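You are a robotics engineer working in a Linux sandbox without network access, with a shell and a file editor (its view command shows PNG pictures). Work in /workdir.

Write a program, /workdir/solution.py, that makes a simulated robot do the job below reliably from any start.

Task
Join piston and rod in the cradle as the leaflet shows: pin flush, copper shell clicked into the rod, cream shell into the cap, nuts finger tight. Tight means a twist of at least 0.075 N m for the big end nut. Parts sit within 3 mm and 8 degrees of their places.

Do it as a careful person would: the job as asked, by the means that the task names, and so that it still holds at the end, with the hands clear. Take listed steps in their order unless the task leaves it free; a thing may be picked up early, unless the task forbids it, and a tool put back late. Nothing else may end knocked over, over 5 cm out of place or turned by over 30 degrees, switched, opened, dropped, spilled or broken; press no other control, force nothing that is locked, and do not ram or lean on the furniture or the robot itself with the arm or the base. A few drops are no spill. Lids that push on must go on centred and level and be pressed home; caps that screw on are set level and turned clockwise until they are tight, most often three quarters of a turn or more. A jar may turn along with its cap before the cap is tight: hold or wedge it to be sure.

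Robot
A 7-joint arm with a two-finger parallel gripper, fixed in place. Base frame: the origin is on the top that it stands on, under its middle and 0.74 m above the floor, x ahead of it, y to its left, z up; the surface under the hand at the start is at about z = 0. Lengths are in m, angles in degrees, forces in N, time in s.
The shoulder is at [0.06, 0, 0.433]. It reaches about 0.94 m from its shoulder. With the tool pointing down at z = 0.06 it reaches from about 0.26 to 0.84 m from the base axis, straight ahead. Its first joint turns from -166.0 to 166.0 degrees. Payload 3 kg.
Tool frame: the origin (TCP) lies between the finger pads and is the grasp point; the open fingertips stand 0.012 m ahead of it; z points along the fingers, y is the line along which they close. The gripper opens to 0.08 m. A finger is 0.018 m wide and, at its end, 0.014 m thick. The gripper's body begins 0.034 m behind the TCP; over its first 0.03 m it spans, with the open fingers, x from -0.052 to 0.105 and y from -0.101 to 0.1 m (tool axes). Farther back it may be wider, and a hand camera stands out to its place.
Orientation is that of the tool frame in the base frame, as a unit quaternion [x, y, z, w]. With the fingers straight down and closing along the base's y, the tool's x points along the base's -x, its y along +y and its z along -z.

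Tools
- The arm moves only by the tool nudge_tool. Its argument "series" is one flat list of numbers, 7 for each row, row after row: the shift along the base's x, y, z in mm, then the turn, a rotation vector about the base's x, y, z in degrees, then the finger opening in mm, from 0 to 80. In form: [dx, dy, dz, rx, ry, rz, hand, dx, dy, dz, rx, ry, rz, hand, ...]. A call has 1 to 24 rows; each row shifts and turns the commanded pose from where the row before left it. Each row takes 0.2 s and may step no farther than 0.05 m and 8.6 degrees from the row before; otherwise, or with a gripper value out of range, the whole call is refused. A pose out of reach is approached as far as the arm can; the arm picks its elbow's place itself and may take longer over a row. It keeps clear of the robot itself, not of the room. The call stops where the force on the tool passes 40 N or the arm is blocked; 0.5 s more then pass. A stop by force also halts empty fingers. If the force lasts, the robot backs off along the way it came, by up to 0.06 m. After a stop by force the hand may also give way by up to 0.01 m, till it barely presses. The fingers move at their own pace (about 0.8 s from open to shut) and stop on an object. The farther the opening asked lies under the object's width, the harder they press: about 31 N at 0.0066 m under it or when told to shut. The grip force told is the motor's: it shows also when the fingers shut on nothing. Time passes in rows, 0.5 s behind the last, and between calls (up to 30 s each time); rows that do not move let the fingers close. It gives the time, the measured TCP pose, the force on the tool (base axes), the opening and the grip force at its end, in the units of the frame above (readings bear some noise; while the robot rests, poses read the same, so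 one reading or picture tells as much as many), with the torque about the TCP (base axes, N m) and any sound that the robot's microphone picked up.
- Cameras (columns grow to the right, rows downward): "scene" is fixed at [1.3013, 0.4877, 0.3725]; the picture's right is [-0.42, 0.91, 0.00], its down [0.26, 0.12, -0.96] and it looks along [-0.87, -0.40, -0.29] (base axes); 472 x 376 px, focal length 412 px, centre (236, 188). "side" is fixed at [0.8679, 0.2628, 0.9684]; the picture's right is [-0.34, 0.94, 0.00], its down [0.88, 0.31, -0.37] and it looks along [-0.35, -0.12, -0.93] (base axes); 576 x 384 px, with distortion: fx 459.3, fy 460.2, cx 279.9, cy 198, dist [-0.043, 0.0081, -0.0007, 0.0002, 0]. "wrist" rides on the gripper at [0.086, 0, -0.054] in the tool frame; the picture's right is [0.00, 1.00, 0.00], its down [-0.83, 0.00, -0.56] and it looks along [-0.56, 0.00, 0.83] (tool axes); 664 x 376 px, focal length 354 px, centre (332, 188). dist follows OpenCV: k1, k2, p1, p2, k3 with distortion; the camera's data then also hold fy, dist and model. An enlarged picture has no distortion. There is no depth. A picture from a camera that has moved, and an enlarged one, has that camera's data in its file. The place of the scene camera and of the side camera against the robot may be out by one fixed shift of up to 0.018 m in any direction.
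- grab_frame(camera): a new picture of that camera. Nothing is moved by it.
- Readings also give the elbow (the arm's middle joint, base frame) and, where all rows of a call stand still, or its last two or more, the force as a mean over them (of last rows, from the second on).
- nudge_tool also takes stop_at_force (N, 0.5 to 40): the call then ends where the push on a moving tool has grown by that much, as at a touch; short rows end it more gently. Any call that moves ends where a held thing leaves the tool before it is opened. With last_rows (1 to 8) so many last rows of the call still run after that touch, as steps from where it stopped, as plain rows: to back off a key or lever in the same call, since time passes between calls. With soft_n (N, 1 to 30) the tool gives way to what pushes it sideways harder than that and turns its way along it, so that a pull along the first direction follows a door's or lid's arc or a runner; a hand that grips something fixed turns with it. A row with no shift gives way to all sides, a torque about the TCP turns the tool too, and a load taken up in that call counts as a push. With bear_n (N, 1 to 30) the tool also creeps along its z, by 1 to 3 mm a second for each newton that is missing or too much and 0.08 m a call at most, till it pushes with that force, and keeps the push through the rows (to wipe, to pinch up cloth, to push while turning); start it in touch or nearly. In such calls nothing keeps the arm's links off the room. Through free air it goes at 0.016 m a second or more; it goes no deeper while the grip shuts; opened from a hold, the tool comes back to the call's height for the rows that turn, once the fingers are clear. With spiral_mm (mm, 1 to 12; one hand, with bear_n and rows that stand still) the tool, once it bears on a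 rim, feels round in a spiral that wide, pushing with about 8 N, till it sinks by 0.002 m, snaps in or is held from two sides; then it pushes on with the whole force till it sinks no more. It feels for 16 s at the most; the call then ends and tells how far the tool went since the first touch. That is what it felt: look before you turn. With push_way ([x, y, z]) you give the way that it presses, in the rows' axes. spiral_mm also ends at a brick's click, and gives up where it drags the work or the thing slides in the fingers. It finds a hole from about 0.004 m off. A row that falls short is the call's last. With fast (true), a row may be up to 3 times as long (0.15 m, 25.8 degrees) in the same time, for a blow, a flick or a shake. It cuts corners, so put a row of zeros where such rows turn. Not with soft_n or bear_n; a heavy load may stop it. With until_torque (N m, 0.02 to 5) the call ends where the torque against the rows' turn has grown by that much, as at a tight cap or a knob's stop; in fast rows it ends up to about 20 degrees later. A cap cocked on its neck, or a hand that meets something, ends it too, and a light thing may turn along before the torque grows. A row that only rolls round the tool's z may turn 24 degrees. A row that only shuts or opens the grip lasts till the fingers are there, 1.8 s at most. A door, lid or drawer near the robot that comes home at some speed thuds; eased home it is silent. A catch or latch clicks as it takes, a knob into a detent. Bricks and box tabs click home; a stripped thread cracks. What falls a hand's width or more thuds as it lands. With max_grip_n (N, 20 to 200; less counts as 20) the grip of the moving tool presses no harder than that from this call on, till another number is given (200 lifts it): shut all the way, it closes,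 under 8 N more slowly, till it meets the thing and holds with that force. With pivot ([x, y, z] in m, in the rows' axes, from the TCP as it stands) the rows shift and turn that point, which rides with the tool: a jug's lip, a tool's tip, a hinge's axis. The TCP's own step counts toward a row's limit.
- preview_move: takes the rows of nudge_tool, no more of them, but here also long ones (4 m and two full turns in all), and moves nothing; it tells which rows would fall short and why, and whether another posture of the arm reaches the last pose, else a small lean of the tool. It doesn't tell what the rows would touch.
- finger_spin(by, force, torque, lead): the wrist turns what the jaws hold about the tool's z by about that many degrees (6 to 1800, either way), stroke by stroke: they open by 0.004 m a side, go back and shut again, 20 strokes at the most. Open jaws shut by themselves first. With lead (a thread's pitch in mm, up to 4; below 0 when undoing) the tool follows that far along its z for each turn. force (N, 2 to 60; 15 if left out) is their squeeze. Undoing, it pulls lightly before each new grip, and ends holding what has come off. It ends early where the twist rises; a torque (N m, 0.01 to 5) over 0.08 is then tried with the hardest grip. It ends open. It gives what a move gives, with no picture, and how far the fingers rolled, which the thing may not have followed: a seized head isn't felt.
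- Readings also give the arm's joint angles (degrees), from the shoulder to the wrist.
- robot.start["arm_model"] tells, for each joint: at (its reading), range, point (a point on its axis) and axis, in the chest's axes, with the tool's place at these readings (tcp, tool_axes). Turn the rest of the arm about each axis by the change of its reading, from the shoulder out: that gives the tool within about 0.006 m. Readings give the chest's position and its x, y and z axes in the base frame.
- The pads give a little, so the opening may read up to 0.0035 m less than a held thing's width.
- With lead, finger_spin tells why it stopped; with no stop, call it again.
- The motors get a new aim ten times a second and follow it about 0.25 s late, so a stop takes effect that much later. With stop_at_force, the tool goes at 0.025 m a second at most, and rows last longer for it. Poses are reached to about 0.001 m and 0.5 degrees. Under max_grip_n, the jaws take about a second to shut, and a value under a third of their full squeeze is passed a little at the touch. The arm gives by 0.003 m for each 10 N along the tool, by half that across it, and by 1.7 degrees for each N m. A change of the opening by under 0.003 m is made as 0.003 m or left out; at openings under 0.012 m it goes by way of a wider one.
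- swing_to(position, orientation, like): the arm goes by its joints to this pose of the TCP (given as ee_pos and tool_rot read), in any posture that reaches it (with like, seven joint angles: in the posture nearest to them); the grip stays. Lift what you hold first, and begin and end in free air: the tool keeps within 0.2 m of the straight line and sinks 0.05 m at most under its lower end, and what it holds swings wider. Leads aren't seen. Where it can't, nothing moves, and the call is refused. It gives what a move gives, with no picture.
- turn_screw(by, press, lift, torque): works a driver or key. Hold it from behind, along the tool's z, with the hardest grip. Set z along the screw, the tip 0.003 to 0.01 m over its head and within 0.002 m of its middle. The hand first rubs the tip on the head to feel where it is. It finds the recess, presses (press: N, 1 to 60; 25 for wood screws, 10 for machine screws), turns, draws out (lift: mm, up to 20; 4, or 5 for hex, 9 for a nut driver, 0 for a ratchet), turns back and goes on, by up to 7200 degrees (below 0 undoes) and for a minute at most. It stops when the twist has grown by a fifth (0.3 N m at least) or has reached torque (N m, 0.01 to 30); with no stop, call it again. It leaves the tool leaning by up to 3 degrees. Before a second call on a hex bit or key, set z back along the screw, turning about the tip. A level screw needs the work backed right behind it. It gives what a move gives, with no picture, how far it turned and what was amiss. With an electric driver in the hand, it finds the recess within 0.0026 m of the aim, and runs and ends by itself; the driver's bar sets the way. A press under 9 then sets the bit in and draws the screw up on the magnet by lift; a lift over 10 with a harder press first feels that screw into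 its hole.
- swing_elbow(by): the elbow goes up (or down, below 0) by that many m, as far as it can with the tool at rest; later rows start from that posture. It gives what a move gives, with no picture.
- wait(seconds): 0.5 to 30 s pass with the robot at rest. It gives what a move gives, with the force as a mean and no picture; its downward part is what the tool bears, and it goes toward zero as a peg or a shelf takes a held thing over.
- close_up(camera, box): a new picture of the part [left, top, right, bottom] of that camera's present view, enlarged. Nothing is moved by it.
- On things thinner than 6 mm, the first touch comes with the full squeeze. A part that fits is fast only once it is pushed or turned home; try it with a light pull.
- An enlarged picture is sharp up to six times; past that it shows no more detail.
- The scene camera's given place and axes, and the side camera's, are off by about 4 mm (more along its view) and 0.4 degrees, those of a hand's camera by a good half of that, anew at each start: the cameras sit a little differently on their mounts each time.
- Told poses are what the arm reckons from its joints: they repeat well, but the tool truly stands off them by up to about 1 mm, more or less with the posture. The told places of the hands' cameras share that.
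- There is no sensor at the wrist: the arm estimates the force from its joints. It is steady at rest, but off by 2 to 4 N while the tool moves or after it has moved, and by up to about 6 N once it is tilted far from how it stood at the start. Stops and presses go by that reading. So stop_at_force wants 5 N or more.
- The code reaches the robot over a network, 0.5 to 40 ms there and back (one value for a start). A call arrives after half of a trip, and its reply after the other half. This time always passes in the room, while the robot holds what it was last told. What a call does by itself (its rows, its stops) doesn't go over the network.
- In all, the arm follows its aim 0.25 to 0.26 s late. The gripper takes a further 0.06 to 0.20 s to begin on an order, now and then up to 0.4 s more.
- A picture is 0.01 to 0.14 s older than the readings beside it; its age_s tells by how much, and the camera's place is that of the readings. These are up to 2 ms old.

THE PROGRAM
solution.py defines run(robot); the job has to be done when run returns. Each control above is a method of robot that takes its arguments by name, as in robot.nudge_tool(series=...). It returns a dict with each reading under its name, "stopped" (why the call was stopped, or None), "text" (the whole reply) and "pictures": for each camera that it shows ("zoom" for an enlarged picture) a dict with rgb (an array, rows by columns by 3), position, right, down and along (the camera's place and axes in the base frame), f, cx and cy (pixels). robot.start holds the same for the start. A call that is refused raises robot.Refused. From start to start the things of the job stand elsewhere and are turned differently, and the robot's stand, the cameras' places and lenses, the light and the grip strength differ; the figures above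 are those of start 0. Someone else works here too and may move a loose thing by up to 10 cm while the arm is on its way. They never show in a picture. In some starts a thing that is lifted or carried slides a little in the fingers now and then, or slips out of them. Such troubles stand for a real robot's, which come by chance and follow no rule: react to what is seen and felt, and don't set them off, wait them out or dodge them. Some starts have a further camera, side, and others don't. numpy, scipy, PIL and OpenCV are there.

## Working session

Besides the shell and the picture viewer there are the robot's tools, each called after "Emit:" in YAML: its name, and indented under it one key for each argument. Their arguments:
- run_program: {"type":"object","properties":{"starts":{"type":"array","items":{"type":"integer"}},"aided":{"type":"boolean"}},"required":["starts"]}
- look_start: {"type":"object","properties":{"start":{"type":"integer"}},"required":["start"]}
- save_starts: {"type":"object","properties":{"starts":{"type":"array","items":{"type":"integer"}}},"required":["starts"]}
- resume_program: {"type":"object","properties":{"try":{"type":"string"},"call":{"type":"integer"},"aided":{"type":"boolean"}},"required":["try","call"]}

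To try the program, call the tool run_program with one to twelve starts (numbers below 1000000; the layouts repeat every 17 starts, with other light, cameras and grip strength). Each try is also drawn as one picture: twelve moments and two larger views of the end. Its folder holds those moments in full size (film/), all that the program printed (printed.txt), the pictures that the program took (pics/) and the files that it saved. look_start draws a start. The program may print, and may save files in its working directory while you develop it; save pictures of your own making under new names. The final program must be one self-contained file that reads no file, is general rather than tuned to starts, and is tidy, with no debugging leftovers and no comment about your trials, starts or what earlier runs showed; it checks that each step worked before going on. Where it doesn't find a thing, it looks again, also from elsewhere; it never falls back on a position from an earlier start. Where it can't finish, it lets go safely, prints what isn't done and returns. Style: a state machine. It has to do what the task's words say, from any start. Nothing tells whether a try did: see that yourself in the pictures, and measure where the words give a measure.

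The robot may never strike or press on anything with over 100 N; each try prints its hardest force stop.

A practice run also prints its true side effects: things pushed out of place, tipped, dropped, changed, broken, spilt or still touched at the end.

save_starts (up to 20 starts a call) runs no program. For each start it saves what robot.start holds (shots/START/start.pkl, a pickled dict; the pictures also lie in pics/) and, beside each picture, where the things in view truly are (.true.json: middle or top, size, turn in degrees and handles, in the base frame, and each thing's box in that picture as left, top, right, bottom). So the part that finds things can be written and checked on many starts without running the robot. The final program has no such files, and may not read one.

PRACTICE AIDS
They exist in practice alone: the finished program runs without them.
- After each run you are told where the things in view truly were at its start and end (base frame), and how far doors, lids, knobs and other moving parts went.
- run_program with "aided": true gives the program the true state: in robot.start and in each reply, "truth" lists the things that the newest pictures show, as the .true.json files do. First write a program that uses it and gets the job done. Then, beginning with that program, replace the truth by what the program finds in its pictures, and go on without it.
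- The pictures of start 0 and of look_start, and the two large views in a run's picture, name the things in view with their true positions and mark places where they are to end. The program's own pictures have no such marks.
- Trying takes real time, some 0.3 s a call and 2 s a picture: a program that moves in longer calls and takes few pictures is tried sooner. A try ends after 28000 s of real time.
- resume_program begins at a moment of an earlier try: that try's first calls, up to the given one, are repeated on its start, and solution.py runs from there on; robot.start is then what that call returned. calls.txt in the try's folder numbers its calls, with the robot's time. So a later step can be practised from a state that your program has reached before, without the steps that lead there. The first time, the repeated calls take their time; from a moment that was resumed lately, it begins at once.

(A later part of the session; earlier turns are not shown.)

```bash
cd /workdir; cat src/d_arm.py src/b_models.py
```

```text
# --------------------------------------------------------------------------------------- arm

class Setback(Exception):
    """A step did not work out and has to be looked at again."""


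class Unreachable(Setback):
    """The arm has no clear way to a pose."""


class Lost(Setback):
    """A part is not where it was thought to be."""

    def __init__(self, part, how):
        super().__init__(f'the {part.name} {how}')
        self.part = part


class Kinematics:
    """The arm's geometry, for choosing postures before it moves."""
    READY = np.radians([0, 10, 0, 125, 0, 55, -45])
    SWEEP = np.array([1, 1, 1, 1, 0.7, 0.7, 0.3])       # how much room each joint's turn takes

    def __init__(self, start):
        model, chest = start['arm_model'], np.array(start['chest position'])
        self.rest, self.limits = np.radians(model['at']), np.radians(model['range'])
        self.points, self.axes = np.array(model['point']) + chest, unit(np.array(model['axis']))
        self.tool = pose(np.array(model['tcp']) + chest,
                         Rotation.from_matrix(np.transpose(model['tool_axes'])).as_matrix())
        self.limits = self.limits + np.radians([3, -3])
        self.limits[1, 0] = np.radians(-60)
        self.limits[2] = np.radians([-75, 75])
        self.limits[3, 0] = np.radians(38)
        elbow, wrist = self.points[3], self.points[5]
        along = unit(wrist - elbow)
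        across = unit(self.axes[5] - along * (along @ self.axes[5]))
        forearm = pose(wrist, np.c_[np.cross(across, along), across, along])
        self.forearm = Boxes([[-55, 55, -60, 125, -200, 50], [-65, 65, -65, 65, -400, -200]]).at(forearm)

    def chain(self, q):
        """The motion of each link away from the rest posture, for an array of postures."""
        links, T = [], np.eye(4)
        for angles, axis, point in zip((q - self.rest).T, self.axes, self.points):
            K = np.cross(np.eye(3), axis)
            joint = np.tile(np.eye(4), (len(q), 1, 1))
            joint[:, :3, :3] += np.sin(angles)[:, None, None] * K + (1 - np.cos(angles))[:, None, None] * K @ K
            joint[:, :3, 3] = point - joint[:, :3, :3] @ point
            T = T @ joint
            links.append(T)
        return np.stack(links, 1)

    def tools(self, q):
        return self.chain(np.asarray(q))[:, -1] @ self.tool

    def strain(self, q):
        """How awkward postures are: near a limit, with the elbow aside or the wrist straight."""
        room = np.degrees(np.minimum(q - self.limits[:, 0], self.limits[:, 1] - q))
        return (2 * np.exp(-room / [10, 10, 10, 5, 10, 10, 12]).sum(1) + 0.5 * q[:, 2] ** 2 + 0.05 * q[:, 4] ** 2
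                + np.exp(-(q[:, 5] + np.radians(10)).clip(0) / 0.3))

    def solve(self, targets, q, ease=0.15):
        """Postures that reach the targets, starting from q, and which of them do."""
        targets, q = np.reshape(targets, (-1, 4, 4)), np.array(q, float).reshape(-1, 7)
        for round_ in range(45):
            links = self.chain(q)
            tool = links[:, -1] @ self.tool
            spin = Rotation.from_matrix(targets[:, :3, :3] @ tool[:, :3, :3].transpose(0, 2, 1)).as_rotvec()
            error = np.c_[targets[:, :3, 3] - tool[:, :3, 3], 0.3 * spin]
            axes = (links[..., :3, :3] @ self.axes[..., None])[..., 0]
            points = (links[..., :3, :3] @ self.points[..., None])[..., 0] + links[..., :3, 3]
            J = np.concatenate([np.cross(axes, tool[:, None, :3, 3] - points), 0.3 * axes], 2)
            relief = np.zeros_like(q)
            if round_ < 35:
                base = self.strain(q)
                relief = ease * np.transpose([(base - self.strain(q + 1e-3 * e)) / 1e-3 for e in np.eye(7)])
                relief = relief.clip(-0.2, 0.2)
            rest = error - (relief[:, None] @ J)[:, 0]
            step = relief + (J @ np.linalg.solve(J.transpose(0, 2, 1) @ J + 3e-4 * np.eye(6), rest[..., None]))[..., 0]
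            q = np.clip(q + step / np.maximum(np.abs(step).max(1, keepdims=True) / 0.4, 1), *self.limits.T)
        return q, np.linalg.norm(error, axis=1) < 1 * MM

    def postures(self, targets, obstacles):
        """The least awkward clear posture for each target, and its strain (infinite if there is none)."""
        targets = np.reshape(targets, (-1, 4, 4))
        wrists = np.radians([(0, -150), (0, 30), (90, -120), (-90, -120), (90, 0), (-90, 60)])
        seeds = np.tile(self.READY, (len(targets), len(wrists), 1))
        seeds[..., 0] = np.arctan2(targets[:, 1, 3], targets[:, 0, 3] - self.points[0, 0])[:, None]
        seeds[..., [4, 6]] = wrists
        q, reached = self.solve(np.repeat(targets, len(wrists), 0), seeds)
        reached[reached] = self.clear(q[reached], obstacles, 10)
        strain = np.where(reached, self.strain(q), np.inf).reshape(len(targets), -1)
        best = np.arange(len(targets)), strain.argmin(1)
        return q.reshape(seeds.shape)[best], strain[best]

    def ways_out(self, q, sidesteps):
        """A posture, and others that draw its tool back, lift it, or move it from the shoulder or to the side."""
        tool = self.tools([q])[0]
        outward = unit((tool[:3, 3] - self.points[0]) * [1, 1, 0])
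        steps = [*product((0, 50), (0, 50, 100, 160, 230, 320), (0, 45, 90, 160, -80), [0]),
                 *product([0], (0, 50, 100, 160), [0], sidesteps)][1:]
        targets = [moved(tool @ shift(z=-back), (up * EZ + out * outward + aside * np.cross(EZ, outward)) * MM)
                   for back, up, out, aside in steps]
        postures, reached = self.solve(targets, [q] * len(targets), ease=0.03)
        raised = [q - np.radians([0, shoulder, 0, elbow, 0, 0, 0])
                  for shoulder, elbow in product((10, 25, 45), (0, 15, 35))]
        return np.vstack([q, postures[reached], np.clip(raised, *self.limits.T)])

    def exposure(self, ways, peril):
        """The length of the tool's way through each series of postures, weighted by a load's peril along it."""
        if not (peril and len(ways)):
            return np.zeros(len(ways))
        q = np.linspace(ways[:, :-1], ways[:, 1:], 4)
        places = np.array([self.tools(some.reshape(-1, 7))[:, :3, 3] for some in q]).reshape(*q.shape[:3], 3)
        return (np.linalg.norm(np.diff(places, axis=0), axis=3) * peril((places[1:] + places[:-1]) / 2)).sum((0, 2))

    def effort(self, ways, peril):
        """What it costs to go through each series of postures."""
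        return np.linalg.norm(np.diff(ways, axis=1) * self.SWEEP, axis=2).sum(1) + 40 * self.exposure(ways, peril)

    def clear(self, q, obstacles, margin=0):
        """Whether the forearm keeps off the obstacles and the hand off the forearm."""
        if not len(q):
            return np.zeros(0, bool)
        links = self.chain(q)
        hand = np.linalg.inv(links[:, 4]) @ links[:, 6] @ self.tool
        return (self.forearm.gap(links[:, 4], obstacles) > margin) & (HAND.gap(hand, self.forearm) > margin)


class Arm:
    """The robot's moves and pictures, in poses."""

    def __init__(self, robot):
        self.robot = robot
        self.kinematics = Kinematics(robot.start)
        self.lens = robot.start['pictures']['wrist']
        self.correction = np.eye(4)
        self.grip = 80.0
        self.heard = set()      # the sounds since this was last cleared
        self.read(robot.start)
        self.aim = self.pose

    def read(self, reply):
        self.reply = reply
        self.pose = pose(reply['ee_pos'], Rotation.from_quat(reply['tool_rot']).as_matrix())
        self.q = np.radians(reply['joint angles'])
        self.opening = reply['opening'] / MM
        self.force = np.array(reply['force'])
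        self.heard.update(*(re.findall(r'\w+', line) for line in re.findall(r'heard:(.*)', reply['text'])))
        return reply

    def call(self, name, **arguments):
        try:
            return self.read(getattr(self.robot, name)(**arguments))
        except self.robot.Refused as refusal:
            raise Unreachable(f'{name} was refused: {refusal}')

    def go(self, *targets, step=20, slack=6, **options):
        """Move straight through the targets, by step mm a row; returns whether nothing stopped the arm."""
        rows, corners = [], [self.aim, *targets]
        for last, target in zip(corners, targets):
            way = (target[:3, 3] - last[:3, 3]) / MM
            spin = Rotation.from_matrix(target[:3, :3] @ last[:3, :3].T).as_rotvec(degrees=True)
            count = int(max(np.linalg.norm(way) / step, np.linalg.norm(spin) / 6)) + 1
            rows += [[*way / count, *spin / count, self.grip]] * count
        for first in range(0, len(rows), 24):
            self.call('nudge_tool', series=np.ravel(rows[first:first + 24]).tolist(), **options)
            if self.reply['stopped']:
                break
        arrived = not self.reply['stopped'] and apart(self.pose, targets[-1])[0] < slack
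        self.aim = targets[-1] if arrived else self.pose
        if len(targets) == 1 and 'line' in (self.reply['stopped'] or ''):
            along = unit(way + 1e-9)
            self.aim = moved(corners[0], along * (along @ (self.pose - corners[0])[:3, 3]))
        return arrived

    def glide(self, *targets, **options):
        """Move straight through what should be free air."""
        arrived = self.go(*targets, **options)
        if not self.reply['stopped'] and apart(self.pose, targets[-1])[0] > 0.9:
            self.aim = self.pose
            arrived = self.go(targets[-1], **options)
        if not arrived:
            raise Setback(f'the arm was held up: {self.reply["stopped"]}')

    def press(self, target, force):
        """Touch what lies on the way to a target and push it straight down, until it snaps or bears the force."""
        unloaded = self.force
        self.go(target, step=2, stop_at_force=5)
        for _ in range(16):
            load = self.force - unloaded
            if 'snap' in self.heard or load[2] > force:
                break
            if not self.go(moved(self.aim, np.r_[0.15 * load[:2], -2] * MM), slack=30):
                break

    def set_grip(self, opening, **options):
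        self.grip = float(np.clip(opening, 0, 80))
        self.call('nudge_tool', series=[0, 0, 0, 0, 0, 0, self.grip], **options)

    def swing(self, target, q):
        self.call('swing_to', position=target[:3, 3].tolist(), like=np.degrees(q).tolist(),
                  orientation=Rotation.from_matrix(target[:3, :3]).as_quat().tolist())
        arrived = not self.reply['stopped'] and apart(self.pose, target)[0] < 6
        self.aim = target if arrived else self.pose
        if not arrived:
            raise Setback(f'the arm was held up: {self.reply["stopped"]}')

    def ease(self, target, q):
        """Swing in short stages: that keeps the arm close to its way, and too slow to throw a part that slips."""
        for between in np.linspace(self.q, q, int(apart(self.pose, target)[0] / 30) + 2)[1:-1]:
            with suppress(Unreachable):
                self.swing(self.kinematics.tools([between])[0], between)
        self.swing(target, q)

    def route(self, goal, obstacles, load, peril, rise):
        """A clear way to a goal posture: out, across at least rise m higher, and in again.

        Returns the postures along it, and the room (mm) that it leaves.
        """
        arm = self.kinematics
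        body = HAND + WRIST + fingers(self.opening) + load
        ends = arm.tools([self.q, goal])
        end_gaps = body.gaps(ends, obstacles)
        slopes = np.where(end_gaps < -5, 0.6, 0.1)
        exits, entries = (arm.ways_out(q, (-130, -70, 70, 130) if peril else ()) for q in (self.q, goal))
        stops = np.vstack([exits, entries])

        @cache
        def clear(first, second, margin):
            way = np.linspace(stops[first], stops[second], int(np.abs(stops[first] - stops[second]).max() / 0.04) + 2)
            tools = arm.tools(way)
            travelled = np.linalg.norm(tools[:, None, :3, 3] - ends[:, :3, 3], axis=2) / MM
            needed = np.minimum(end_gaps - 1 + slopes * travelled[..., None], margin).min(1)
            between = way[travelled.min(1) > 15]
            return (body.gaps(tools, obstacles) > needed).all() and arm.clear(between, obstacles).all()

        def leg(first, second):
            return np.linspace(first, second, int(np.ceil(np.abs((second - first) * arm.SWEEP).max() / 0.8)) + 1)[1:]

        heights = arm.tools(stops)[:, 2, 3]
        ways = [(0, out, back, len(exits)) for out in range(len(exits)) for back in range(len(exits), len(stops))
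                if min(heights[[out, back]] - ends[:, 2, 3]) > rise]
        order = np.argsort(arm.effort(stops[np.array(ways, int).reshape(-1, 4)], peril), kind='stable')
        for margin in (25, 12, 4):
            begun = (ways[k] for k in order if clear(*ways[k][:2], margin) and clear(*ways[k][2:], margin))
            for rank, way in enumerate(begun):
                if rank % (rank // 100 + 1) == 0 and clear(*way[1:3], margin):      # dear ways are only sampled
                    return [q for a, b in zip(way, way[1:]) for q in leg(stops[a], stops[b])][:-1], margin
        raise Unreachable('there is no clear way for the arm')

    def travel(self, target, goal, obstacles, load=Boxes(), peril=None):
        """Take the tool and its load to a pose and posture without touching anything, if need be by a higher way."""
        for rise in (-1, 0.09, 0.2):
            with suppress(Unreachable):
                postures, margin = self.route(goal, obstacles, load, peril, rise)
                move = self.ease if peril or margin < 20 else self.swing
                for q in postures:
                    move(self.kinematics.tools([q])[0], q)
                return move(target, goal)
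        raise Unreachable('the arm finds no way to its goal')

    def travel_to_best(self, targets, costs, obstacles):
        """Go to the cheapest of some poses that the arm can reach."""
        targets = np.array(targets)
        room = (HAND + WRIST + fingers(self.opening)).gap(targets, obstacles)
        costs = np.where(room > 12, costs + 3 * np.exp(-room / 15), np.inf)
        short = np.argsort(costs)[:min(np.isfinite(costs).sum(), 200)]
        if len(short):
            q, strain = self.kinematics.postures(targets[short], obstacles)
            total = costs[short] + strain + 0.25 * np.abs((q - self.q) * [1, 1, 1, 1, 1, 1, 0.5]).sum(1)
            for k in np.argsort(total)[:min(np.isfinite(total).sum(), 5)]:
                with suppress(Unreachable):
                    return self.travel(targets[short[k]], q[k], obstacles)
        raise Unreachable('the arm cannot get to a place to look from')

    @property
    def mount(self):
        return MOUNT @ self.correction

    def drift(self, view):
        """How far the tool's told place lies from where a fitted view puts it."""
        return (self.pose - view.pose @ inverse(self.mount))[:3, 3]

    def enlarged(self, box):
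        return self.robot.close_up(camera='wrist', box=[int(edge) for edge in box])['pictures']['zoom']

    def view(self, picture):
        view = View(picture, self.correction)
        view.tool = self.pose
        view.hand = fingers(self.opening).grown(0.4).at(inverse(self.mount))
        return view

    def picture(self, middle=None, radius=0.0):
        """A view of the hand camera, enlarged on a sphere if one is given."""
        lens, size = self.lens, np.array(self.lens['rgb'].shape[1::-1])
        if middle is not None:
            local = apply(inverse(self.pose @ self.mount), middle)
            half = size / 2 * max(2 * lens['f'] * radius / max(local[2], 0.02) / size[1], 1 / 6)
            if half[0] < 0.45 * size[0]:
                centre = [lens['cx'], lens['cy']] + lens['f'] * local[:2] / max(local[2], 0.02)
                centre = np.clip(centre, half, size - half)
                return self.view(self.enlarged(np.round(np.r_[centre - half, centre + half])))
        return self.view(self.robot.grab_frame(camera='wrist')['pictures']['wrist'])

    def mosaic(self):
        """The camera's whole view, put together from its four enlarged quarters."""
        height, width = np.array(self.lens['rgb'].shape[:2]) // 2
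        tiles = [[self.enlarged([x, y, x + width, y + height]) for x in (0, width)] for y in (0, height)]
        halves = [stitch(*[np.swapaxes(tile['rgb'], 0, 1) for tile in row]).swapaxes(0, 1) for row in tiles]
        return self.view({**tiles[0][0], 'rgb': stitch(*halves)})

    def camera_at(self, target, distance, heading, dip):
        """The tool's pose that points the camera at a target, along a heading and downward by dip degrees."""
        camera = pose(target) @ turn(z=heading) @ turn(y=90 + dip) @ turn(z=90) @ shift(z=-distance)
        return camera @ inverse(self.mount)


# ------------------------------------------------------------------------------------ models
# The cradle's frame has its origin on the table under the cup, x along the board and y toward
# the post. A part's frame has x along its bore and z upward, as the part sits in the cradle.

BORE = turn(*[120 / np.sqrt(3)] * 3)            # lays a solid of revolution along x
BOARD_TOP, PLATE_TOP, CUP_FLOOR, TABLE_FRONT = 12.0, 24.0, 45.8, -235.0
PIN_HEIGHT, ROD_LENGTH, STUD_Y, STUD_TOP = 25.6, 104.8, 29.5, 134.2
CAP_HEIGHT, CAP_BACK, NUT_HEIGHT, PITCH, PIN_LENGTH = 19.6, 29.3, 13.4, 1.25, 54.0
ROD_LEAN = 7.0
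PISTON_SEAT = shift(z=CUP_FLOOR)
ROD_SEAT = shift(z=CUP_FLOOR + PIN_HEIGHT) @ turn(x=-ROD_LEAN)

CRADLE = Shape([
    loft([[(x, y, z) for x, y in rounded_square(half, 7)] for half, z in [(80, 12), (80, 23.2), (79, 24.2)]]),
    block(-55, 55, -75, -60.8, 24.2, 24.3),
    lathe([(37.8, 45), (37.8, 53.9), (32.9, 53.9), (32, 52), (32, CUP_FLOOR)]),
    block(-11.8, 11.8, 56, 73.6, 24.2, 160.3),
    put(ROD_SEAT, block(-16.9, 16.9, 37.3, 48.3, 83.3, 99)),
    *[put(ROD_SEAT, prism([(s * 10.5, 37.3), (s * 10.5, 31), (s * 12.5, 28.6), (s * 15, 28.6), (s * 16.9, 31),
                           (s * 16.9, 37.3)], 83.3, 99)) for s in (1, -1)]])
PISTON = Shape([
    lathe([(30.8, 0.5), (30.8, 11.6)]),
    *twice(arc(27.9, 31, 11.6, 47.1, 46, 134, 11),
           put(shift(z=PIN_HEIGHT) @ BORE, tube(8.2, 12.45, 11.3, 26.3)),
           block(18, 20.9, 11, 22, 11.6, 35.6), block(18, 20.9, -22, -11, 11.6, 35.6))])
ROD = Shape([
    put(BORE, tube(8.7, 12.3, -9.85, 9.85)),
    put(BORE, prism([(-8.5, 9), (8.5, 9), (14.45, 81), (-14.45, 81)], -6.5, 6.5)),
    put(shift(z=ROD_LENGTH) @ BORE, arc(21.65, 27.6, -10, 10, 180, 360)),
    *twice(block(-10, 10, 21.8, 36.5, 87.3, ROD_LENGTH),
           put(shift(y=STUD_Y), lathe([(3.7, ROD_LENGTH), (3.7, STUD_TOP - 1), (2.7, STUD_TOP)], n=16)))])
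PIN = Shape([put(BORE, tube(4.3, 7.9, -26.8, 26.8))])
PIN_HOLE = Shape([put(BORE, lathe([(4.3, 26.7), (4.3, 26.8)]))])       # tells a flush pin from an empty bore
SHELL = Shape([put(BORE, arc(19.5, 21.5, -9.82, 9.82, 180, 360))])
CAP_SECTIONS = [(37.4, 0, CAP_HEIGHT), (21.65, 0, CAP_HEIGHT), (21.2, 4.4, CAP_HEIGHT), (19.4, 9.6, CAP_HEIGHT),
                (17.2, 13.1, 21.6), (14.7, 15.9, 23.4), (11.95, 18.05, 24.9), (11.9, 18.1, 29.3), (8.1, 20.1, 29.3),
                (4.1, 21.3, 29.3)]              # y, and the lowest and highest z there
CAP = Shape([
    loft([[(-10, y, low), (10, y, low), (10, y, high), (-10, y, high)]
          for y, low, high in [*CAP_SECTIONS, (0, 21.65, 29.3), *np.array(CAP_SECTIONS[::-1]) * [-1, 1, 1]]]),
    *twice(loft([[(4.6 * np.cos(a), max(STUD_Y + 4.6 * np.sin(a), inner), z) for a in np.arange(16) * np.pi / 8]
                 for inner, z in [(27.6, 0), (0, CAP_HEIGHT)]]))],
    Boxes([[-10, 10, -y, y, 0, z] for y, z in [(37.4, CAP_HEIGHT), (18, 23.5), (12, CAP_BACK)]]))
NUT = Shape([lathe([(7.5, -5.7), (7.5, 5.7)], n=6), tube(4.3, 6.3, -NUT_HEIGHT / 2, NUT_HEIGHT / 2, 24)])
SHEET = Shape([put(turn(x=54), block(-216, 216, 0, 327, -1, 0))],       # the leaflet, from the middle of its foot
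              Boxes([[-230, 230, 0, 335, -150, 0]]).at(shift(y=-7) @ turn(x=54)))

# The furniture of the job in the cradle's frame. Until it is measured, the leaflet may stand anywhere behind the board.
LEVEL = Boxes([[-1000, 1000, -1000, 1000, -100, 0]])
TABLE = Boxes([[-600, 600, TABLE_FRONT, 420, -100, 0]])
BOARD = Boxes([[-310, 310, -170, 130, 0, BOARD_TOP]])
RAILS = Boxes([[-310, -296, -160, 120, 12, 25], [296, 310, -160, 120, 12, 25]])
CHOCKS = Boxes([[215, 245, -4, 3, 12, 17], [215, 245, 17, 24, 12, 17]])
FIXTURE = (Boxes([[-80, 80, -80, 80, 12, 24.5], [-12, 12, 56, 74, 24, 161]])
           + sum((Boxes([[-38, 38, -16, 16, 24, 54]]).at(turn(z=a)) for a in (0, 45, 90, 135)), Boxes())
           + Boxes([[-17, 17, 37.3, 49, 83, 100], [-17, -10.5, 28, 38, 83, 100],
                    [10.5, 17, 28, 38, 83, 100]]).at(ROD_SEAT))
BOLTS = Boxes([[x - 7, x + 7, y - 7, y + 7, 24, 30] for x in (-69, 69) for y in (-69, 69)])
LABEL = Boxes([[-55, 55, -75, -61, 24, 27]])
BOARD_EDGES = Boxes([[-310, 310, -170, -169, 0, 14], [-310, 310, 129, 130, 0, 14]])
CLUTTER = Boxes([[-500, 500, -250, 150, 0, 90]])       # where parts that are not yet found may stand
LEAFLET = Boxes([[-330, 330, 0, 330, -150, 0]]).at(shift(y=152) @ turn(x=54))

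# The robot's stand and column in the base frame, and the hand in the tool's frame.
STAND = Boxes([[-210, 152, -132, 217, 68, 102], [-80, 130, -70, 70, 100, 520], [-200, -120, 150, 230, 100, 1200]])
HAND = Boxes([[-21, 21, -103, 103, -65, -34], [-32, 32, -104, 104, -112, -65], [-54, -30, -17, 17, -83, -42],
              [72, 108, -20, 20, -86, -48], [28, 80, -10, 10, -104, -74]])
WRIST = sum((Boxes([[-47, 47, -33, 33, -290, -110]]).at(turn(z=a)) for a in (0, 90)),
            Boxes([[-42, 42, -95, 108, -152, -110]]))
MOUNT = shift(85.7, 0, -54.8) @ turn(y=-34.24) @ turn(z=90)


def fingers(opening):
    """The boxes of both fingers at an opening in mm."""
    parts = [(6.3, 14.2, 8, 11.9), (8.1, 14.2, 8, 10.6), (8.9, 14.2, -5.5, 8.9), (10.5, 19, -14, -5.5),
             (10.5, 25, -34, -14)]
    finger = Boxes([[-half, half, opening / 2, opening / 2 + thick, z0, z1] for half, thick, z0, z1 in parts])
    return finger + finger.at(turn(z=180))


def fingertips(opening):
    """The shape of both fingertips, which tells where the camera sits on its mount."""
    side = [(8.8, -5.5), (8.8, 8.6), (7.9, 10.5), (6, 11.8), (-6, 11.8), (-7.9, 10.5), (-8.8, 8.6), (-8.8, -5.5)]
    return Shape(twice(*[loft([[(x, opening / 2 + y, z) for x, z in side] for y in ends])
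                         for ends in [(0, 9.3), (9.3, 14.2)]]))
```

```bash
cd /workdir; cat src/f_sight.py; cat dev/harness.py; cat dev/off.py
```

```text
# ------------------------------------------------------------------------------------- sight

@dataclass
class Fit:
    evidence: float
    agreement: float
    pose: np.ndarray
    views: list = ()


class Sight:
    """Finds and measures things with the hand camera."""
    SLIDING = spread([3, 3, 0.01], [0.01, 0.01, 2])     # the doubt about a thing that can only slide on the board

    def __init__(self, arm, bench):
        self.arm, self.bench = arm, bench

    def heading(self, T):
        return np.degrees(np.arctan2(T[1, 0], T[0, 0]))

    def look_down(self, target):
        """Point the camera at a place from so high up that nothing on the table is in the way."""
        bearing = np.degrees(np.arctan2(target[1], target[0]))
        unknown = STAND + Boxes([[-1000, 1000, -1000, 1000, -100, 290]])
        tools = [self.arm.camera_at(target, 520, bearing, dip) for dip in (65, 75, 85)]
        self.arm.travel_to_best(tools, [1, 0, 0], unknown)

    def fit_cradle(self, T):
        """Fit the cradle to an enlarged picture, near a pose or one of its quarter turns."""
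        view = self.arm.picture(apply(T, CRADLE.middle), 0.14)
        guesses = [match(CRADLE, [T @ turn(z=quarter + a) for a in range(-8, 9)], view, 25, 1.5)[0]
                   for quarter in range(0, 360, 90)]
        fits = [self.fit(self.bench.fixture, [view], T, spread([5, 5, 3], [0.3, 0.3, 2]), 2, sway=0) for T in guesses]
        return max(fits, key=lambda fit: fit.agreement)

    def find_cradle(self):
        """Look down from high up, bearing by bearing, until the cradle shows."""
        arm = self.arm
        arm.glide(moved(arm.pose, EZ * max(0.38 - arm.pose[2, 3], 0)), step=40)
        ahead = np.degrees(np.arctan2(arm.pose[1, 3], arm.pose[0, 3]))
        for reach, bearing in product((0.5, 0.68), sorted(range(-80, 121, 40), key=lambda b: abs(b - ahead))):
            with suppress(Unreachable):
                self.look_down(apply(turn(z=bearing), reach * EX))
                view = arm.picture()
                guesses = [[pose(spot) @ turn(z=a) for a in range(0, 360, 4)] for spot in green_spots(view)]
                rough = [self.fit_cradle(match(CRADLE, turns, view, 70, 3)[0]) for turns in guesses]
                for T in (fit.pose for fit in rough if fit.agreement > 0.5):
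                    self.look_down(T[:3, 3])
                    seen = self.fit_cradle(T)
                    if seen.agreement > 0.75:
                        place = pose(seen.pose[:3, 3] * [1, 1, 0]) @ turn(z=self.heading(seen.pose))
                        self.bench.fixture.pose = self.bench.board = place
                        return
        raise Setback('the cradle is nowhere to be seen')

    def calibrate(self):
        """Measure the cradle from several sides, and with it how the camera sits on the hand."""
        arm, bench = self.arm, self.bench
        target, views = apply(bench.cradle, [0, 0.01, 0.05]), []
        ways = list(product((230, 280), range(0, 360, 20), (45, 60, 75)))
        for k in range(4):
            tools = [arm.camera_at(target, *way) for way in ways]
            costs = [way[0] / 100 + sum(4 * np.exp(-apart(T, view.tool)[1] / 40) for view in views)
                     for way, T in zip(ways, tools)]
            arm.travel_to_best(tools, costs, bench.obstacles())
            views.append(arm.picture(target, 0.11))
        arm.set_grip(30)
        tips = arm.picture(apply(arm.pose, [0.005, 0, 0.003]), 0.02), fingertips(arm.opening)
        arm.set_grip(80)
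        arm.correction, bench.fixture.pose = calibrate(bench.cradle, views, *tips)
        if agreement(CRADLE, bench.cradle, views) < 0.65 or agreement(tips[1], np.eye(4), tips[:1]) < 0.35:
            arm.correction = np.eye(4)
            raise Setback('the pictures of the cradle do not agree')
        bench.board = bench.cradle

    def find_leaflet(self):
        """Measure where the leaflet stands, which opens up the strip of table in front of it."""
        bench = self.bench
        ways = np.array(list(product((500, 420), range(0, 360, 30), (60, 75))))
        costs = 2 * np.abs(np.sin(np.radians(ways[:, 1] - 90) / 2)) - ways[:, 0] / 80
        view = self.look(apply(bench.board, [0, 0.2, 0]), 0.3, ways + [0, self.heading(bench.board), 0], costs)
        places = product(range(-120, 121, 20), range(160, 251, 15), range(-15, 16, 2))
        guesses = match(SHEET, [bench.board @ shift(x, y) @ turn(z=a) for x, y, a in places], view, 12, 2)
        fits = [self.fit(bench.leaflet, [view], T, self.SLIDING, 2, sway=0) for T in guesses[:6]]
        seen = max(fits, key=lambda fit: fit.evidence)
        if seen.agreement > 0.6 and seen.evidence > 70:
            bench.leaflet.pose = seen.pose

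    def stand_back(self, x, y, heading, dip):
        """Take the camera high over a place given in the board's frame."""
        arm, bench = self.arm, self.bench
        ways = list(product((290, 330, 380), (0, 180, 30, -30, 150, 210, 90, 270), range(dip, dip - 31, -10)))
        target, ahead = apply(bench.board, [x * MM, y * MM, 0]), self.heading(bench.board) + heading
        tools = [arm.camera_at(target, far, ahead + a, down) for far, a, down in ways]
        costs = [far / 30 + 4 * abs(np.sin(np.radians(a))) + (dip - down) / 8 for far, a, down in ways]
        arm.travel_to_best(tools, costs, bench.obstacles())

    def retire(self):
        """Take the hand well clear of the work."""
        ways = np.array(list(product((480, 400, 320), range(0, 360, 30), (60, 75))))
        tools = [self.arm.camera_at(self.bench.fixture.middle, *way) for way in ways]
        self.arm.travel_to_best(tools, -ways[:, 0] / 25, self.bench.obstacles())

    def unexplained(self, view):
        """Which edges of a picture lie where parts can be, and belong to nothing that is known."""
        bench, pixels = self.bench, np.argwhere(view.edges)[:, ::-1]
        points = view.on_plane(pixels, bench.ground(view.on_plane(pixels, 0.01))[:, None] + 4 * MM)
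        lines = LABEL.at(bench.cradle) + BOARD_EDGES.at(bench.board)
        known = (bench.things() + lines + view.hand.grown(2).at(view.pose)).grown(3)
        x, y, _ = apply(inverse(bench.board), points).T / MM
        return (abs(x) < 590) & (-232 < y) & (y < 260) & ~known.block(view.eye, points)

    def candidates(self, part, view, guesses, radius, count):
        """The likeliest unlike poses of a part, within radius mm of the guesses."""
        shape, others, unlike = part.shape, self.bench.scenery(part), []
        for T in match(shape, guesses, view, radius, max(1, shape.radius / MM / 20))[:200]:
            if len(unlike) < count and all(apart(T @ twin, other)[1] > 20 for other in unlike for twin in part.twins):
                unlike.append(T)
        poses = [match(shape, T @ wobbles(shape), view, 4, 0.8)[0] for T in unlike]
        poses = [refine(shape, T, [view], spread(4, 6), (1.5, 1, 0.7, 0.4), others, sway=0) for T in poses]
        return sorted(poses, key=lambda T: -evidence(shape, T, [view], others))

    def look(self, middle, radius, ways, costs, earlier=()):
        """A picture of a sphere from one of the ways (distance, heading, dip), unlike the earlier views."""
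        tools = [self.arm.camera_at(middle, *way) for way in ways]
        eyes = (tools @ self.arm.mount)[:, :3, 3]
        for view in earlier:
            costs = costs + 6 * np.exp(-(angle(eyes - middle, view.eye - middle) / 40) ** 2)
        self.arm.travel_to_best(tools, costs, self.bench.obstacles())
        return self.arm.picture(middle, radius)

    def look_at(self, part, earlier=()):
        """A picture of a loose part from where least hides it."""
        near = max(135, 2.3 * part.shape.radius / MM + 30)
        ways = list(product((near, near + 50, near + 120, near + 180), range(0, 360, 20), (40, 56, 72)))
        things = self.bench.supports() + self.bench.things(part)
        points = apply(part.pose, part.shape.corners[::7]) + EZ * 2 * MM
        eyes = [(self.arm.camera_at(part.middle, *way) @ self.arm.mount)[:3, 3] for way in ways]
        costs = np.array([8 * things.block(eye, points).mean() + way[0] / 60 + abs(way[2] - 52) / 50
                          for way, eye in zip(ways, eyes)])
        return self.look(part.middle, part.shape.radius * 1.1 + 0.012, ways, costs, earlier)

    def fit(self, part, views, guess, doubt, reach=1.5, hosts=(), **options):
        """Refine a guess at a part's pose, with its hosts as anchors; returns the evidence, agreement and pose."""
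        others, anchors = self.bench.scenery(part, *hosts), [(host.shape, host.pose) for host in hosts]
        reaches = [r for r in (2, 1.5, 1, 0.7, 0.4, 0.25) if r <= reach]
        T = refine(part.shape, guess, views, doubt, reaches, others, anchors, **options)
        scene = part.shape, T, views, others + anchors
        return Fit(evidence(*scene), agreement(*scene), T, views)

    def track(self, part, views, strays, radius, doubt, reach=1.5, **options):
        """Fit a part where it should be or, if the pictures clearly say so, in one of the stray poses."""
        fits = [self.fit(part, views, match(part.shape, strays, view, radius, 0.5, level=False)[0], doubt, 1, **options)
                for view in views]
        stray = max(fits, key=lambda fit: fit.evidence)
        expected = self.fit(part, views, part.pose, doubt, reach, **options)
        return stray if stray.evidence > expected.evidence + 0.15 * abs(expected.evidence) + 5 else expected

    def measure(self, part):
        """Measure a loose part from two sides; returns the views."""
        bench, shape, others, fits = self.bench, part.shape, self.bench.scenery(part), []
        views = [self.look_at(part)]
        tumbled = pose(EZ * bench.elevation(shape, part.pose)) @ bench.lying(part, part.middle, anyhow=True)
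        for T in self.candidates(part, views[0], np.concatenate([part.pose @ wobbles(shape), tumbled]), 15, 4):
            if agreement(shape, T, [views[0]], others) > 0.5 or evidence(shape, T, [views[0]], others) > 60:
                if len(views) == 1:
                    part.pose = T
                    views.append(self.look_at(part, views))
                ray = unit(apply(T, shape.middle) - views[0].eye) * MM
                depths = [moved(T, ray * k) for k in np.arange(-20, 20, 0.5)]
                for guess in match(shape, depths, views[1], 1, 0.45)[:3:2]:
                    fits.append(self.fit(part, views, guess, spread(2, 4), 1))
        best = max(fits, key=lambda fit: fit.evidence, default=Fit(0, 0, part.pose))
        for _ in range(2 if fits else 0):           # one view leaves the tilt in doubt
            part.pose = best.pose
            best = self.track(part, views, best.pose @ wobbles(shape), 4, spread(2, 4), 1)
        part.pose = best.pose
        if best.agreement < 0.55 or best.evidence < 100 or part.middle[2] < bench.ground(part.middle) + 3 * MM:
            raise Lost(part, 'is not where it seemed to be')
        if shape is SHELL and (max(redness(view, part.pose) for view in views) > 0.5) != (part is bench.copper):
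            raise Lost(part, 'was taken for the other shell')
        if shape is not SHELL and bench.buried(part):
            raise Lost(part, 'was taken for a piece of the work')
        part.pose = bench.settled(part)
        return views

    def examine(self, part, ways, doubt, strays, hosts):
        """Fit a part in the cradle to two pictures, taken from some of the distances, headings and dips."""
        ways, views = np.array(list(product(*ways))) + [0, self.heading(self.bench.cradle), 0], []
        for _ in range(2):
            views.append(self.look(part.middle, part.shape.radius + 0.012, ways, ways[:, 0] / 60, views))
        return self.track(part, views, part.pose @ np.array(strays), 2.5 * doubt[:3].min() / MM + 1, doubt, hosts=hosts)

    def trace_cradle(self, view):
        """Fit the cradle where it was or, if the picture clearly says so, where it may have been slid."""
        old = guess = self.bench.cradle
        for turns, radius, slack in (range(-40, 41, 4), 110, 4), (range(-8, 9), 25, 2), (range(-3, 4), 8, 1):
            guess = match(CRADLE, [guess @ turn(z=a) for a in turns], view, radius, slack)[0]
        fits = [self.fit(self.bench.fixture, [view], T, self.SLIDING, 2, sway=0) for T in (old, guess)]
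        return max(fits, key=lambda fit: fit.evidence)

    def follow_cradle(self):
        """Look whether the cradle has been moved; what sits in it has then moved along."""
        bench, views = self.bench, []
        ways = np.array(list(product((330, 400), range(0, 360, 20), (60, 75))))
        for _ in range(3):
            views.append(self.look(bench.fixture.middle, 0.19, ways, ways[:, 0] / 60, views))
            seen = self.trace_cradle(views[-1])
            if seen.agreement > 0.6:
                if max(apart(bench.cradle, seen.pose)) > 2.5:
                    bench.move_cradle(seen.pose)
                    closer = [(230, 280), range(0, 360, 20), (45, 60)]
                    bench.move_cradle(self.examine(bench.fixture, closer, self.SLIDING, [np.eye(4)], ()).pose)
                return
        raise Setback('the cradle is no longer to be seen')

    def sightings(self, part, views):
        """Where a part may lie, going by some overviews: the likeliest places first, and tilted poses last."""
        shape, tried = part.shape, []
        spots = [(busy, view, view.on_plane(pixel, 0.025)) for view in views
                 for pixel, busy in zip(*busy_spots(view, self.unexplained(view), shape.radius, 4))]
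        spots.sort(key=lambda spot: -spot[0])
        for anyhow, count in ((False, 12), (True, 6)):
            found = [(self.candidates(part, view, self.bench.lying(part, spot, anyhow),
                                      max(0.7 * shape.radius / MM, 14), 1 + 2 * anyhow)[0], [view])
                     for busy, view, spot in spots[:count] if busy > 0.2 * spots[0][0]]
            for T, where in sorted(found, key=lambda pair: -evidence(shape, *pair)):
                middle = apply(T, shape.middle)
                if agreement(shape, T, where) > 0.58 and all(np.linalg.norm(middle - p) > 0.015 for p in tried):
                    tried.append(middle)
                    yield T

    def search(self, part, places):
        """Look closely at each of the places where a part may be; returns whether it was there."""
        for part.pose in places:
            try:
                self.measure(part)
                return True
            except Setback:
                part.pose = None
        return False

    def search_perches(self, part, fall):
        """Look whether a part that fell from some pose has been caught on top of something."""
        bench, perches = self.bench, self.bench.perches(part, fall)
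        bench.suspects = sum((part.shape.boxes.at(T) for T in perches), CLUTTER.at(bench.board))
        self.search(part, perches)
        bench.suspects = Boxes()

    def survey(self):
        """Look the bench over, from ever other places; returns whether all missing parts were found."""
        bench = self.bench
        for first, y, heading, dip in [(-260, -40, 0, 90), (-200, -20, 0, 90), (-320, 20, 90, 65), (-260, -90, 30, 70)]:
            views = []
            for x in range(first, 431, 125):
                with suppress(Unreachable):
                    self.stand_back(x, y, heading, dip)
                    views.append(self.arm.mosaic())
            if all(self.search(part, self.sightings(part, views)) for part in bench.missing()):
                return True
        return False


# ======================= dev harness
import pickle, time, os, sys, traceback
from PIL import Image
np.set_printoptions(precision=2, suppress=True, linewidth=200)
BASE_CALLS = 0
class Proxy:
    def __init__(self, robot, n):
        self._r, self.n, self.start, self.Refused = robot, n, robot.start, robot.Refused
        self.truth = {}
    def __getattr__(self, name):
        def f(**a):
            self.n += 1
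            t = time.time()
            r = getattr(self._r, name)(**a)
            if name not in ('close_up', 'grab_frame'):
                ser = np.reshape(a['series'], (-1, 7)) if 'series' in a else None
                opts = {k: v for k, v in a.items() if k not in ('series', 'position', 'orientation', 'like')}
                std = ('clock', 'ee_pos', 'tool_rot', 'force', 'wrist_torque', 'opening', 'grasp_force', 'joint', 'elbow', 'chest', 'truth', 'mean force', 'stops so far')
                extra = [l for l in r['text'].splitlines() if not l.startswith(std) and l != r['stopped']]
                if VERBOSE and name != 'swing_to' or extra or r['stopped']:
                    print(f' #{self.n} {name}', '' if ser is None else f'{ser[:, :6].sum(0)} g{ser[-1, 6]:.0f}', opts or '',
                      np.array(r['ee_pos']) * 1000, 'F', r['force'], 'T', r['wrist_torque'], f"o{r['opening']*1000:.1f}/{r['grasp_force']}",
                      np.round(r['joint angles']).astype(int).tolist() if name == 'swing_to' else '', (r['stopped'] or '').replace('the force on the tool changed by as much as was asked; the commanded pose now lies on the row', 'FORCE')[:200], extra or '')
            return r
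        return f
VERBOSE = False
def draw(view, things):
    im = np.uint8(np.clip(np.exp(view.tone) - 20, 0, 255))
    for k, (shape, T) in enumerate(things):
        pts, _ = view.visible(shape, T, things[:k] + things[k + 1:], count=500)
        for x, y in view.project(apply(T, pts)):
            im[int(round(y)), int(round(x))] = (255, 0, 255) if k else (0, 255, 0)
    return im
_picture = Arm.picture
def picture(self, *a, **k):
    v = _picture(self, *a, **k); v.n = self.robot.n; return v
Arm.picture = picture
def overlay(self, part, views, T):
    for v in views:
        Image.fromarray(draw(v, [(part.shape, T)] + self.bench.scenery(part))).save(f'ov_{v.n:04d}.jpg', quality=90)
_track = Sight.track
def track(self, part, views, *a, **k):
    f = _track(self, part, views, *a, **k)
    d = inverse(part.pose) @ f.pose
    print(f'  track {part.name} {[v.n for v in views]} {f.agreement:.2f}/{f.evidence:.0f} moved', (apply(d, part.shape.middle) - part.shape.middle) / MM, Rotation.from_matrix(d[:3, :3]).as_rotvec(degrees=True), 'sway', (views[-1].pose - views[-1].nominal)[:3, 3] / MM)
    overlay(self, part, views, f.pose)
    return f
Sight.track = track
_measure = Sight.measure
def measure(self, part):
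    before = part.middle
    try: views = _measure(self, part)
    except Setback as e:
        print('  measure failed', e, self.arm.robot.n, apply(inverse(self.bench.cradle), before) / MM); raise
    o = self.bench.scenery(part)
    print(f'  measure {part.name} {[v.n for v in views]} {agreement(part.shape, part.pose, views, o):.2f}/{evidence(part.shape, part.pose, views, o):.0f}', apply(inverse(self.bench.cradle), part.middle) / MM, 'up', part.pose[2, :3], 'moved', (part.middle - before) / MM)
    overlay(self, part, views, part.pose)
    return views
Sight.measure = measure
_fit_cradle = Sight.fit_cradle
def fit_cradle(self, T):
    f = _fit_cradle(self, T); print('  cradle', self.arm.robot.n, round(f.agreement, 2), f.pose[:3, 3] / MM, round(self.heading(f.pose), 1)); return f
Sight.fit_cradle = fit_cradle
def save(job):
    a = job.arm
    pickle.dump(dict(start={k: v for k, v in a.robot.start.items() if k != 'truth'}, corr=a.correction, aim=a.aim, grip=a.grip, cradle=job.bench.cradle, board=job.bench.board,
        parts=[(p.pose, p.fitted) for p in job.bench.parts], solids=[p.shape.solids if len(p.shape.solids) != len(q.shape.solids) else None for p, q in zip(job.bench.parts, Bench().parts)]), open(f'state_{a.robot.n}.pkl', 'wb'))
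    print('== saved', a.robot.n, 't', a.reply['clock'], 'real', round(time.time() - T0), 'cpu', round(time.process_time()))
T0 = time.time()
def begin(robot, cls, path=None):
    if not path:
        return cls(Proxy(robot, 0))
    st = pickle.load(open('/workdir/runs/' + path, 'rb'))
    p = Proxy(robot, int(path.split('_')[-1][:-4])); now = p.start; p.start = st['start']
    job = cls(p); job.arm.read(now); job.arm.correction, job.arm.aim, job.arm.grip, job.bench.fixture.pose = st['corr'], st['aim'], st['grip'], st['cradle']
    for part, (T, f) in zip(job.bench.parts, st['parts']): part.pose, part.fitted = T, f
    for part, s in zip(job.bench.parts, st['solids']):
        if s: part.shape = Shape(s)
    job.oriented = True; job.bench.board = st.get('board', st['cradle'])
    for part in job.bench.parts: part.engaged = part.fitted
    return job
def from_truth(job, things):
    b = job.bench; nuts = list(b.nuts)
    names = {'slipper piston': b.piston, 'forged rod': b.rod, 'big end cap': b.cap, 'copper rod shell': b.copper, 'cream cap shell': b.cream, 'bright piston pin': b.pin}
    h = job.sight.heading(b.cradle)
    for t in things:
        p = nuts.pop() if t['name'] == 'big end nut' else names.get(t['name'])
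        if not p: continue
        R = turn(z=t['yaw']) @ p.rests[0]
        if p is b.rod: R = turn(z=h + (t['yaw'] - h - 83 + 90) % 180 - 90) @ ON_FACE
        if p is b.pin: R = turn(z=h)
        p.pose = pose(t['centre']) @ R @ pose(-p.shape.middle)
class Dev(Job):
    def choose(self):
        if getattr(self, 'saved', None) != self.arm.robot.n: save(self)
        self.saved = self.arm.robot.n
        return super().choose()
    def fetch(self):
        p = self.plan
        print('plan', type(self.task).__name__, self.task.part.name, f'cost {p.cost:.1f} w{p.grasp.width} skew {p.grasp.skew} tilt {tilt_of(p.tools[0]):.0f} > {tilt_of(p.tools[1]):.0f}', np.degrees(p.pick_posture).round(), np.degrees(p.place_posture).round())
        return super().fetch()
    def recover(self):
        if self.rounds['setbacks'] >= MAX_SETBACKS: return self.leave
        return super().recover()
MAX_SETBACKS = 16
def run(robot):
    try: begin(robot, Dev).run()
    except Exception: print(traceback.format_exc(), show=True)
def why(job, tools, opening, touched, without=()):
    b = job.bench
    obs = dict(table=TABLE.at(b.cradle), board=BOARD.at(b.cradle), stand=STAND, **{n: B.at(b.cradle) for n, B in dict(rails=RAILS, chocks=CHOCKS, fixture=FIXTURE, bolts=BOLTS, leaflet=LEAFLET).items()}, **{p.name: p.shape.boxes.at(p.pose) for p in b.known(*without)})
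    for T in tools:
        out = [(bn, n, round(float(g), 1)) for bn, body in dict(hand=HAND, wrist=WRIST, fingers=fingers(opening)).items() for n, B in obs.items()
               if (g := body.gap(T, B)[0]) < 2.5 and not (bn == 'fingers' and (n in [p.name for p in touched] or n in ('table', 'board') and g > -1.5))]
        print('   ', out, job.arm.kinematics.postures(T, b.obstacles(*without))[1])
import builtins
_log = []
def print(*a, show=False):
    open('log.txt', 'a').write(' '.join(map(str, a)) + '\n')
    if show or str(a[0]).startswith(('Setback', 'Not fitted', 'Piston and', 'In doubt')): builtins.print(*a)
_redness = redness
def redness(v, T):
    r = _redness(v, T); print('  redness', round(float(r), 2)); return r

def wrap(cls, name, after):
    old = getattr(cls, name)
    def new(self, *a, **k):
        r = old(self, *a, **k); after(self, r, *a, **k); return r
    setattr(cls, name, new)
wrap(Arm, 'press', lambda s, r, target, force: print('press', (s.pose - target)[:3, 3] / MM, s.force, s.heard))
wrap(Hand, 'push', lambda s, r, *p, **k: print('push', s.part.name, round(r, 2), round(apart(s.part.pose, p[-1])[1], 1)))
wrap(Step, 'inspect', lambda s, r, *a: print('inspect', s.part.name, *r))
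wrap(RunNut, 'spin', lambda s, r, by: print('spin', round(by), (inverse(s.seats()[0]) @ s.arm.pose)[:3, 3] / MM, round(s.roll(s.arm.pose)), round(np.degrees(s.arm.q[6]))))
wrap(RunNut, 'locate', lambda s, r: print('nut at', (inverse(s.seats()[0]) @ s.part.pose)[:3, 3] / MM, round(s.roll(s.part.pose), 1)))
_fit = Sight.fit
def fit(self, part, views, *a, **k):
    f = _fit(self, part, views, *a, **k)
    if part is self.bench.fixture and self.bench.board is not None and len(views) == 1:
        print('  cradle fit', views[0].n, f'{f.agreement:.2f}/{f.evidence:.0f}', np.array(apart(self.bench.cradle, f.pose))); overlay(self, part, views, f.pose)
    if part is self.bench.leaflet:
        T = inverse(self.bench.board) @ f.pose
        print('  leaflet fit', views[0].n, f'{f.agreement:.2f}/{f.evidence:.0f}', (apply(T, [0, .0965, 0]) / MM)[:2].round(), round(self.heading(T), 1))
    return f
Sight.fit = fit
wrap(Bench, 'move_cradle', lambda s, r, T: print('cradle moved to', T[:3, 3] / MM, round(np.degrees(np.arctan2(T[1, 0], T[0, 0])), 2)))
"""offline access to a run's pictures: R=Run('023_start9'); R.view(55), R.mosaic(26), R.bench"""
import glob, json, pickle, sys, time
sys.path.insert(0,'/workdir/dev')
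from sol import *
from PIL import Image
from t7 import load, draw
np.set_printoptions(precision=2, suppress=True, linewidth=200)
class Run:
    def __init__(s, name, state=None):
        s.d='/workdir/runs/'+name
        s.calls=[int(l.split()[0]) for l in open(s.d+'/calls.txt') if l.split()[-1] in ('close_up','grab_frame')]
        s.files=dict(zip(s.calls,sorted((f for f in glob.glob(s.d+'/pics/*.png') if '/000_' not in f),key=lambda f:int(f.split('/')[-1].split('_')[0]))))
        fs=sorted(glob.glob(s.d+'/state_*.pkl'),key=lambda f:int(f.split('_')[-1][:-4]))
        s.st=pickle.load(open(s.d+f'/state_{state}.pkl' if state else fs[-1],'rb'))
        s.bench=Bench(); s.bench.fixture.pose=s.bench.board=s.st['cradle']
        for p,(T,f) in zip(s.bench.parts,s.st['parts']): p.pose,p.fitted=T,f
        for p,x in zip(s.bench.parts,s.st.get('solids',[])):
            if x: p.shape=Shape(x)
        s.sight=Sight(None,s.bench)
    def wrap(s,p,opening=80):
        v=View(p,s.st['corr']); v.rgb=np.uint8(np.clip(p['rgb'],0,255)); v.hand=fingers(opening).grown(0.4).at(inverse(MOUNT@s.st['corr'])); return v
    def view(s,n,opening=80): return s.wrap(load(s.files[n]),opening)
    def mosaics(s): 
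        out=[];skip=0
        for n in s.calls:
            if n>skip and all(n+k in s.files for k in range(4)): out.append(n+3); skip=n+3
        return out
    def mosaic(s,n):
        t=[load(s.files[k]) for k in range(n-3,n+1)]
        halves=[stitch(*[x['rgb'].swapaxes(0,1) for x in t[k:k+2]]).swapaxes(0,1) for k in (0,2)]
        return s.wrap({**t[0],'rgb':stitch(*halves)})
def show(items,out='/tmp/m.png',cols=3,crop=None):
    ims=[]
    for v,things in items:
        rgb=v.rgb; v.rgb=np.uint8(np.clip(255*(np.clip(rgb,0,255)/255)**0.7,0,255)); im=draw(v,things); v.rgb=rgb
        if im.shape[1]>700:
            x,y=np.clip(v.project(apply(things[0][1],things[0][0].middle)).astype(int),[166,94],v.size-[166,94])
            im=cv2.resize(im[y-94:y+94,x-166:x+166],None,fx=2,fy=2,interpolation=cv2.INTER_NEAREST)
        ims.append(im)
    while len(ims)%cols: ims.append(ims[0]*0)
    Image.fromarray(np.vstack([np.hstack(ims[k:k+cols]) for k in range(0,len(ims),cols)])).save(out)
```

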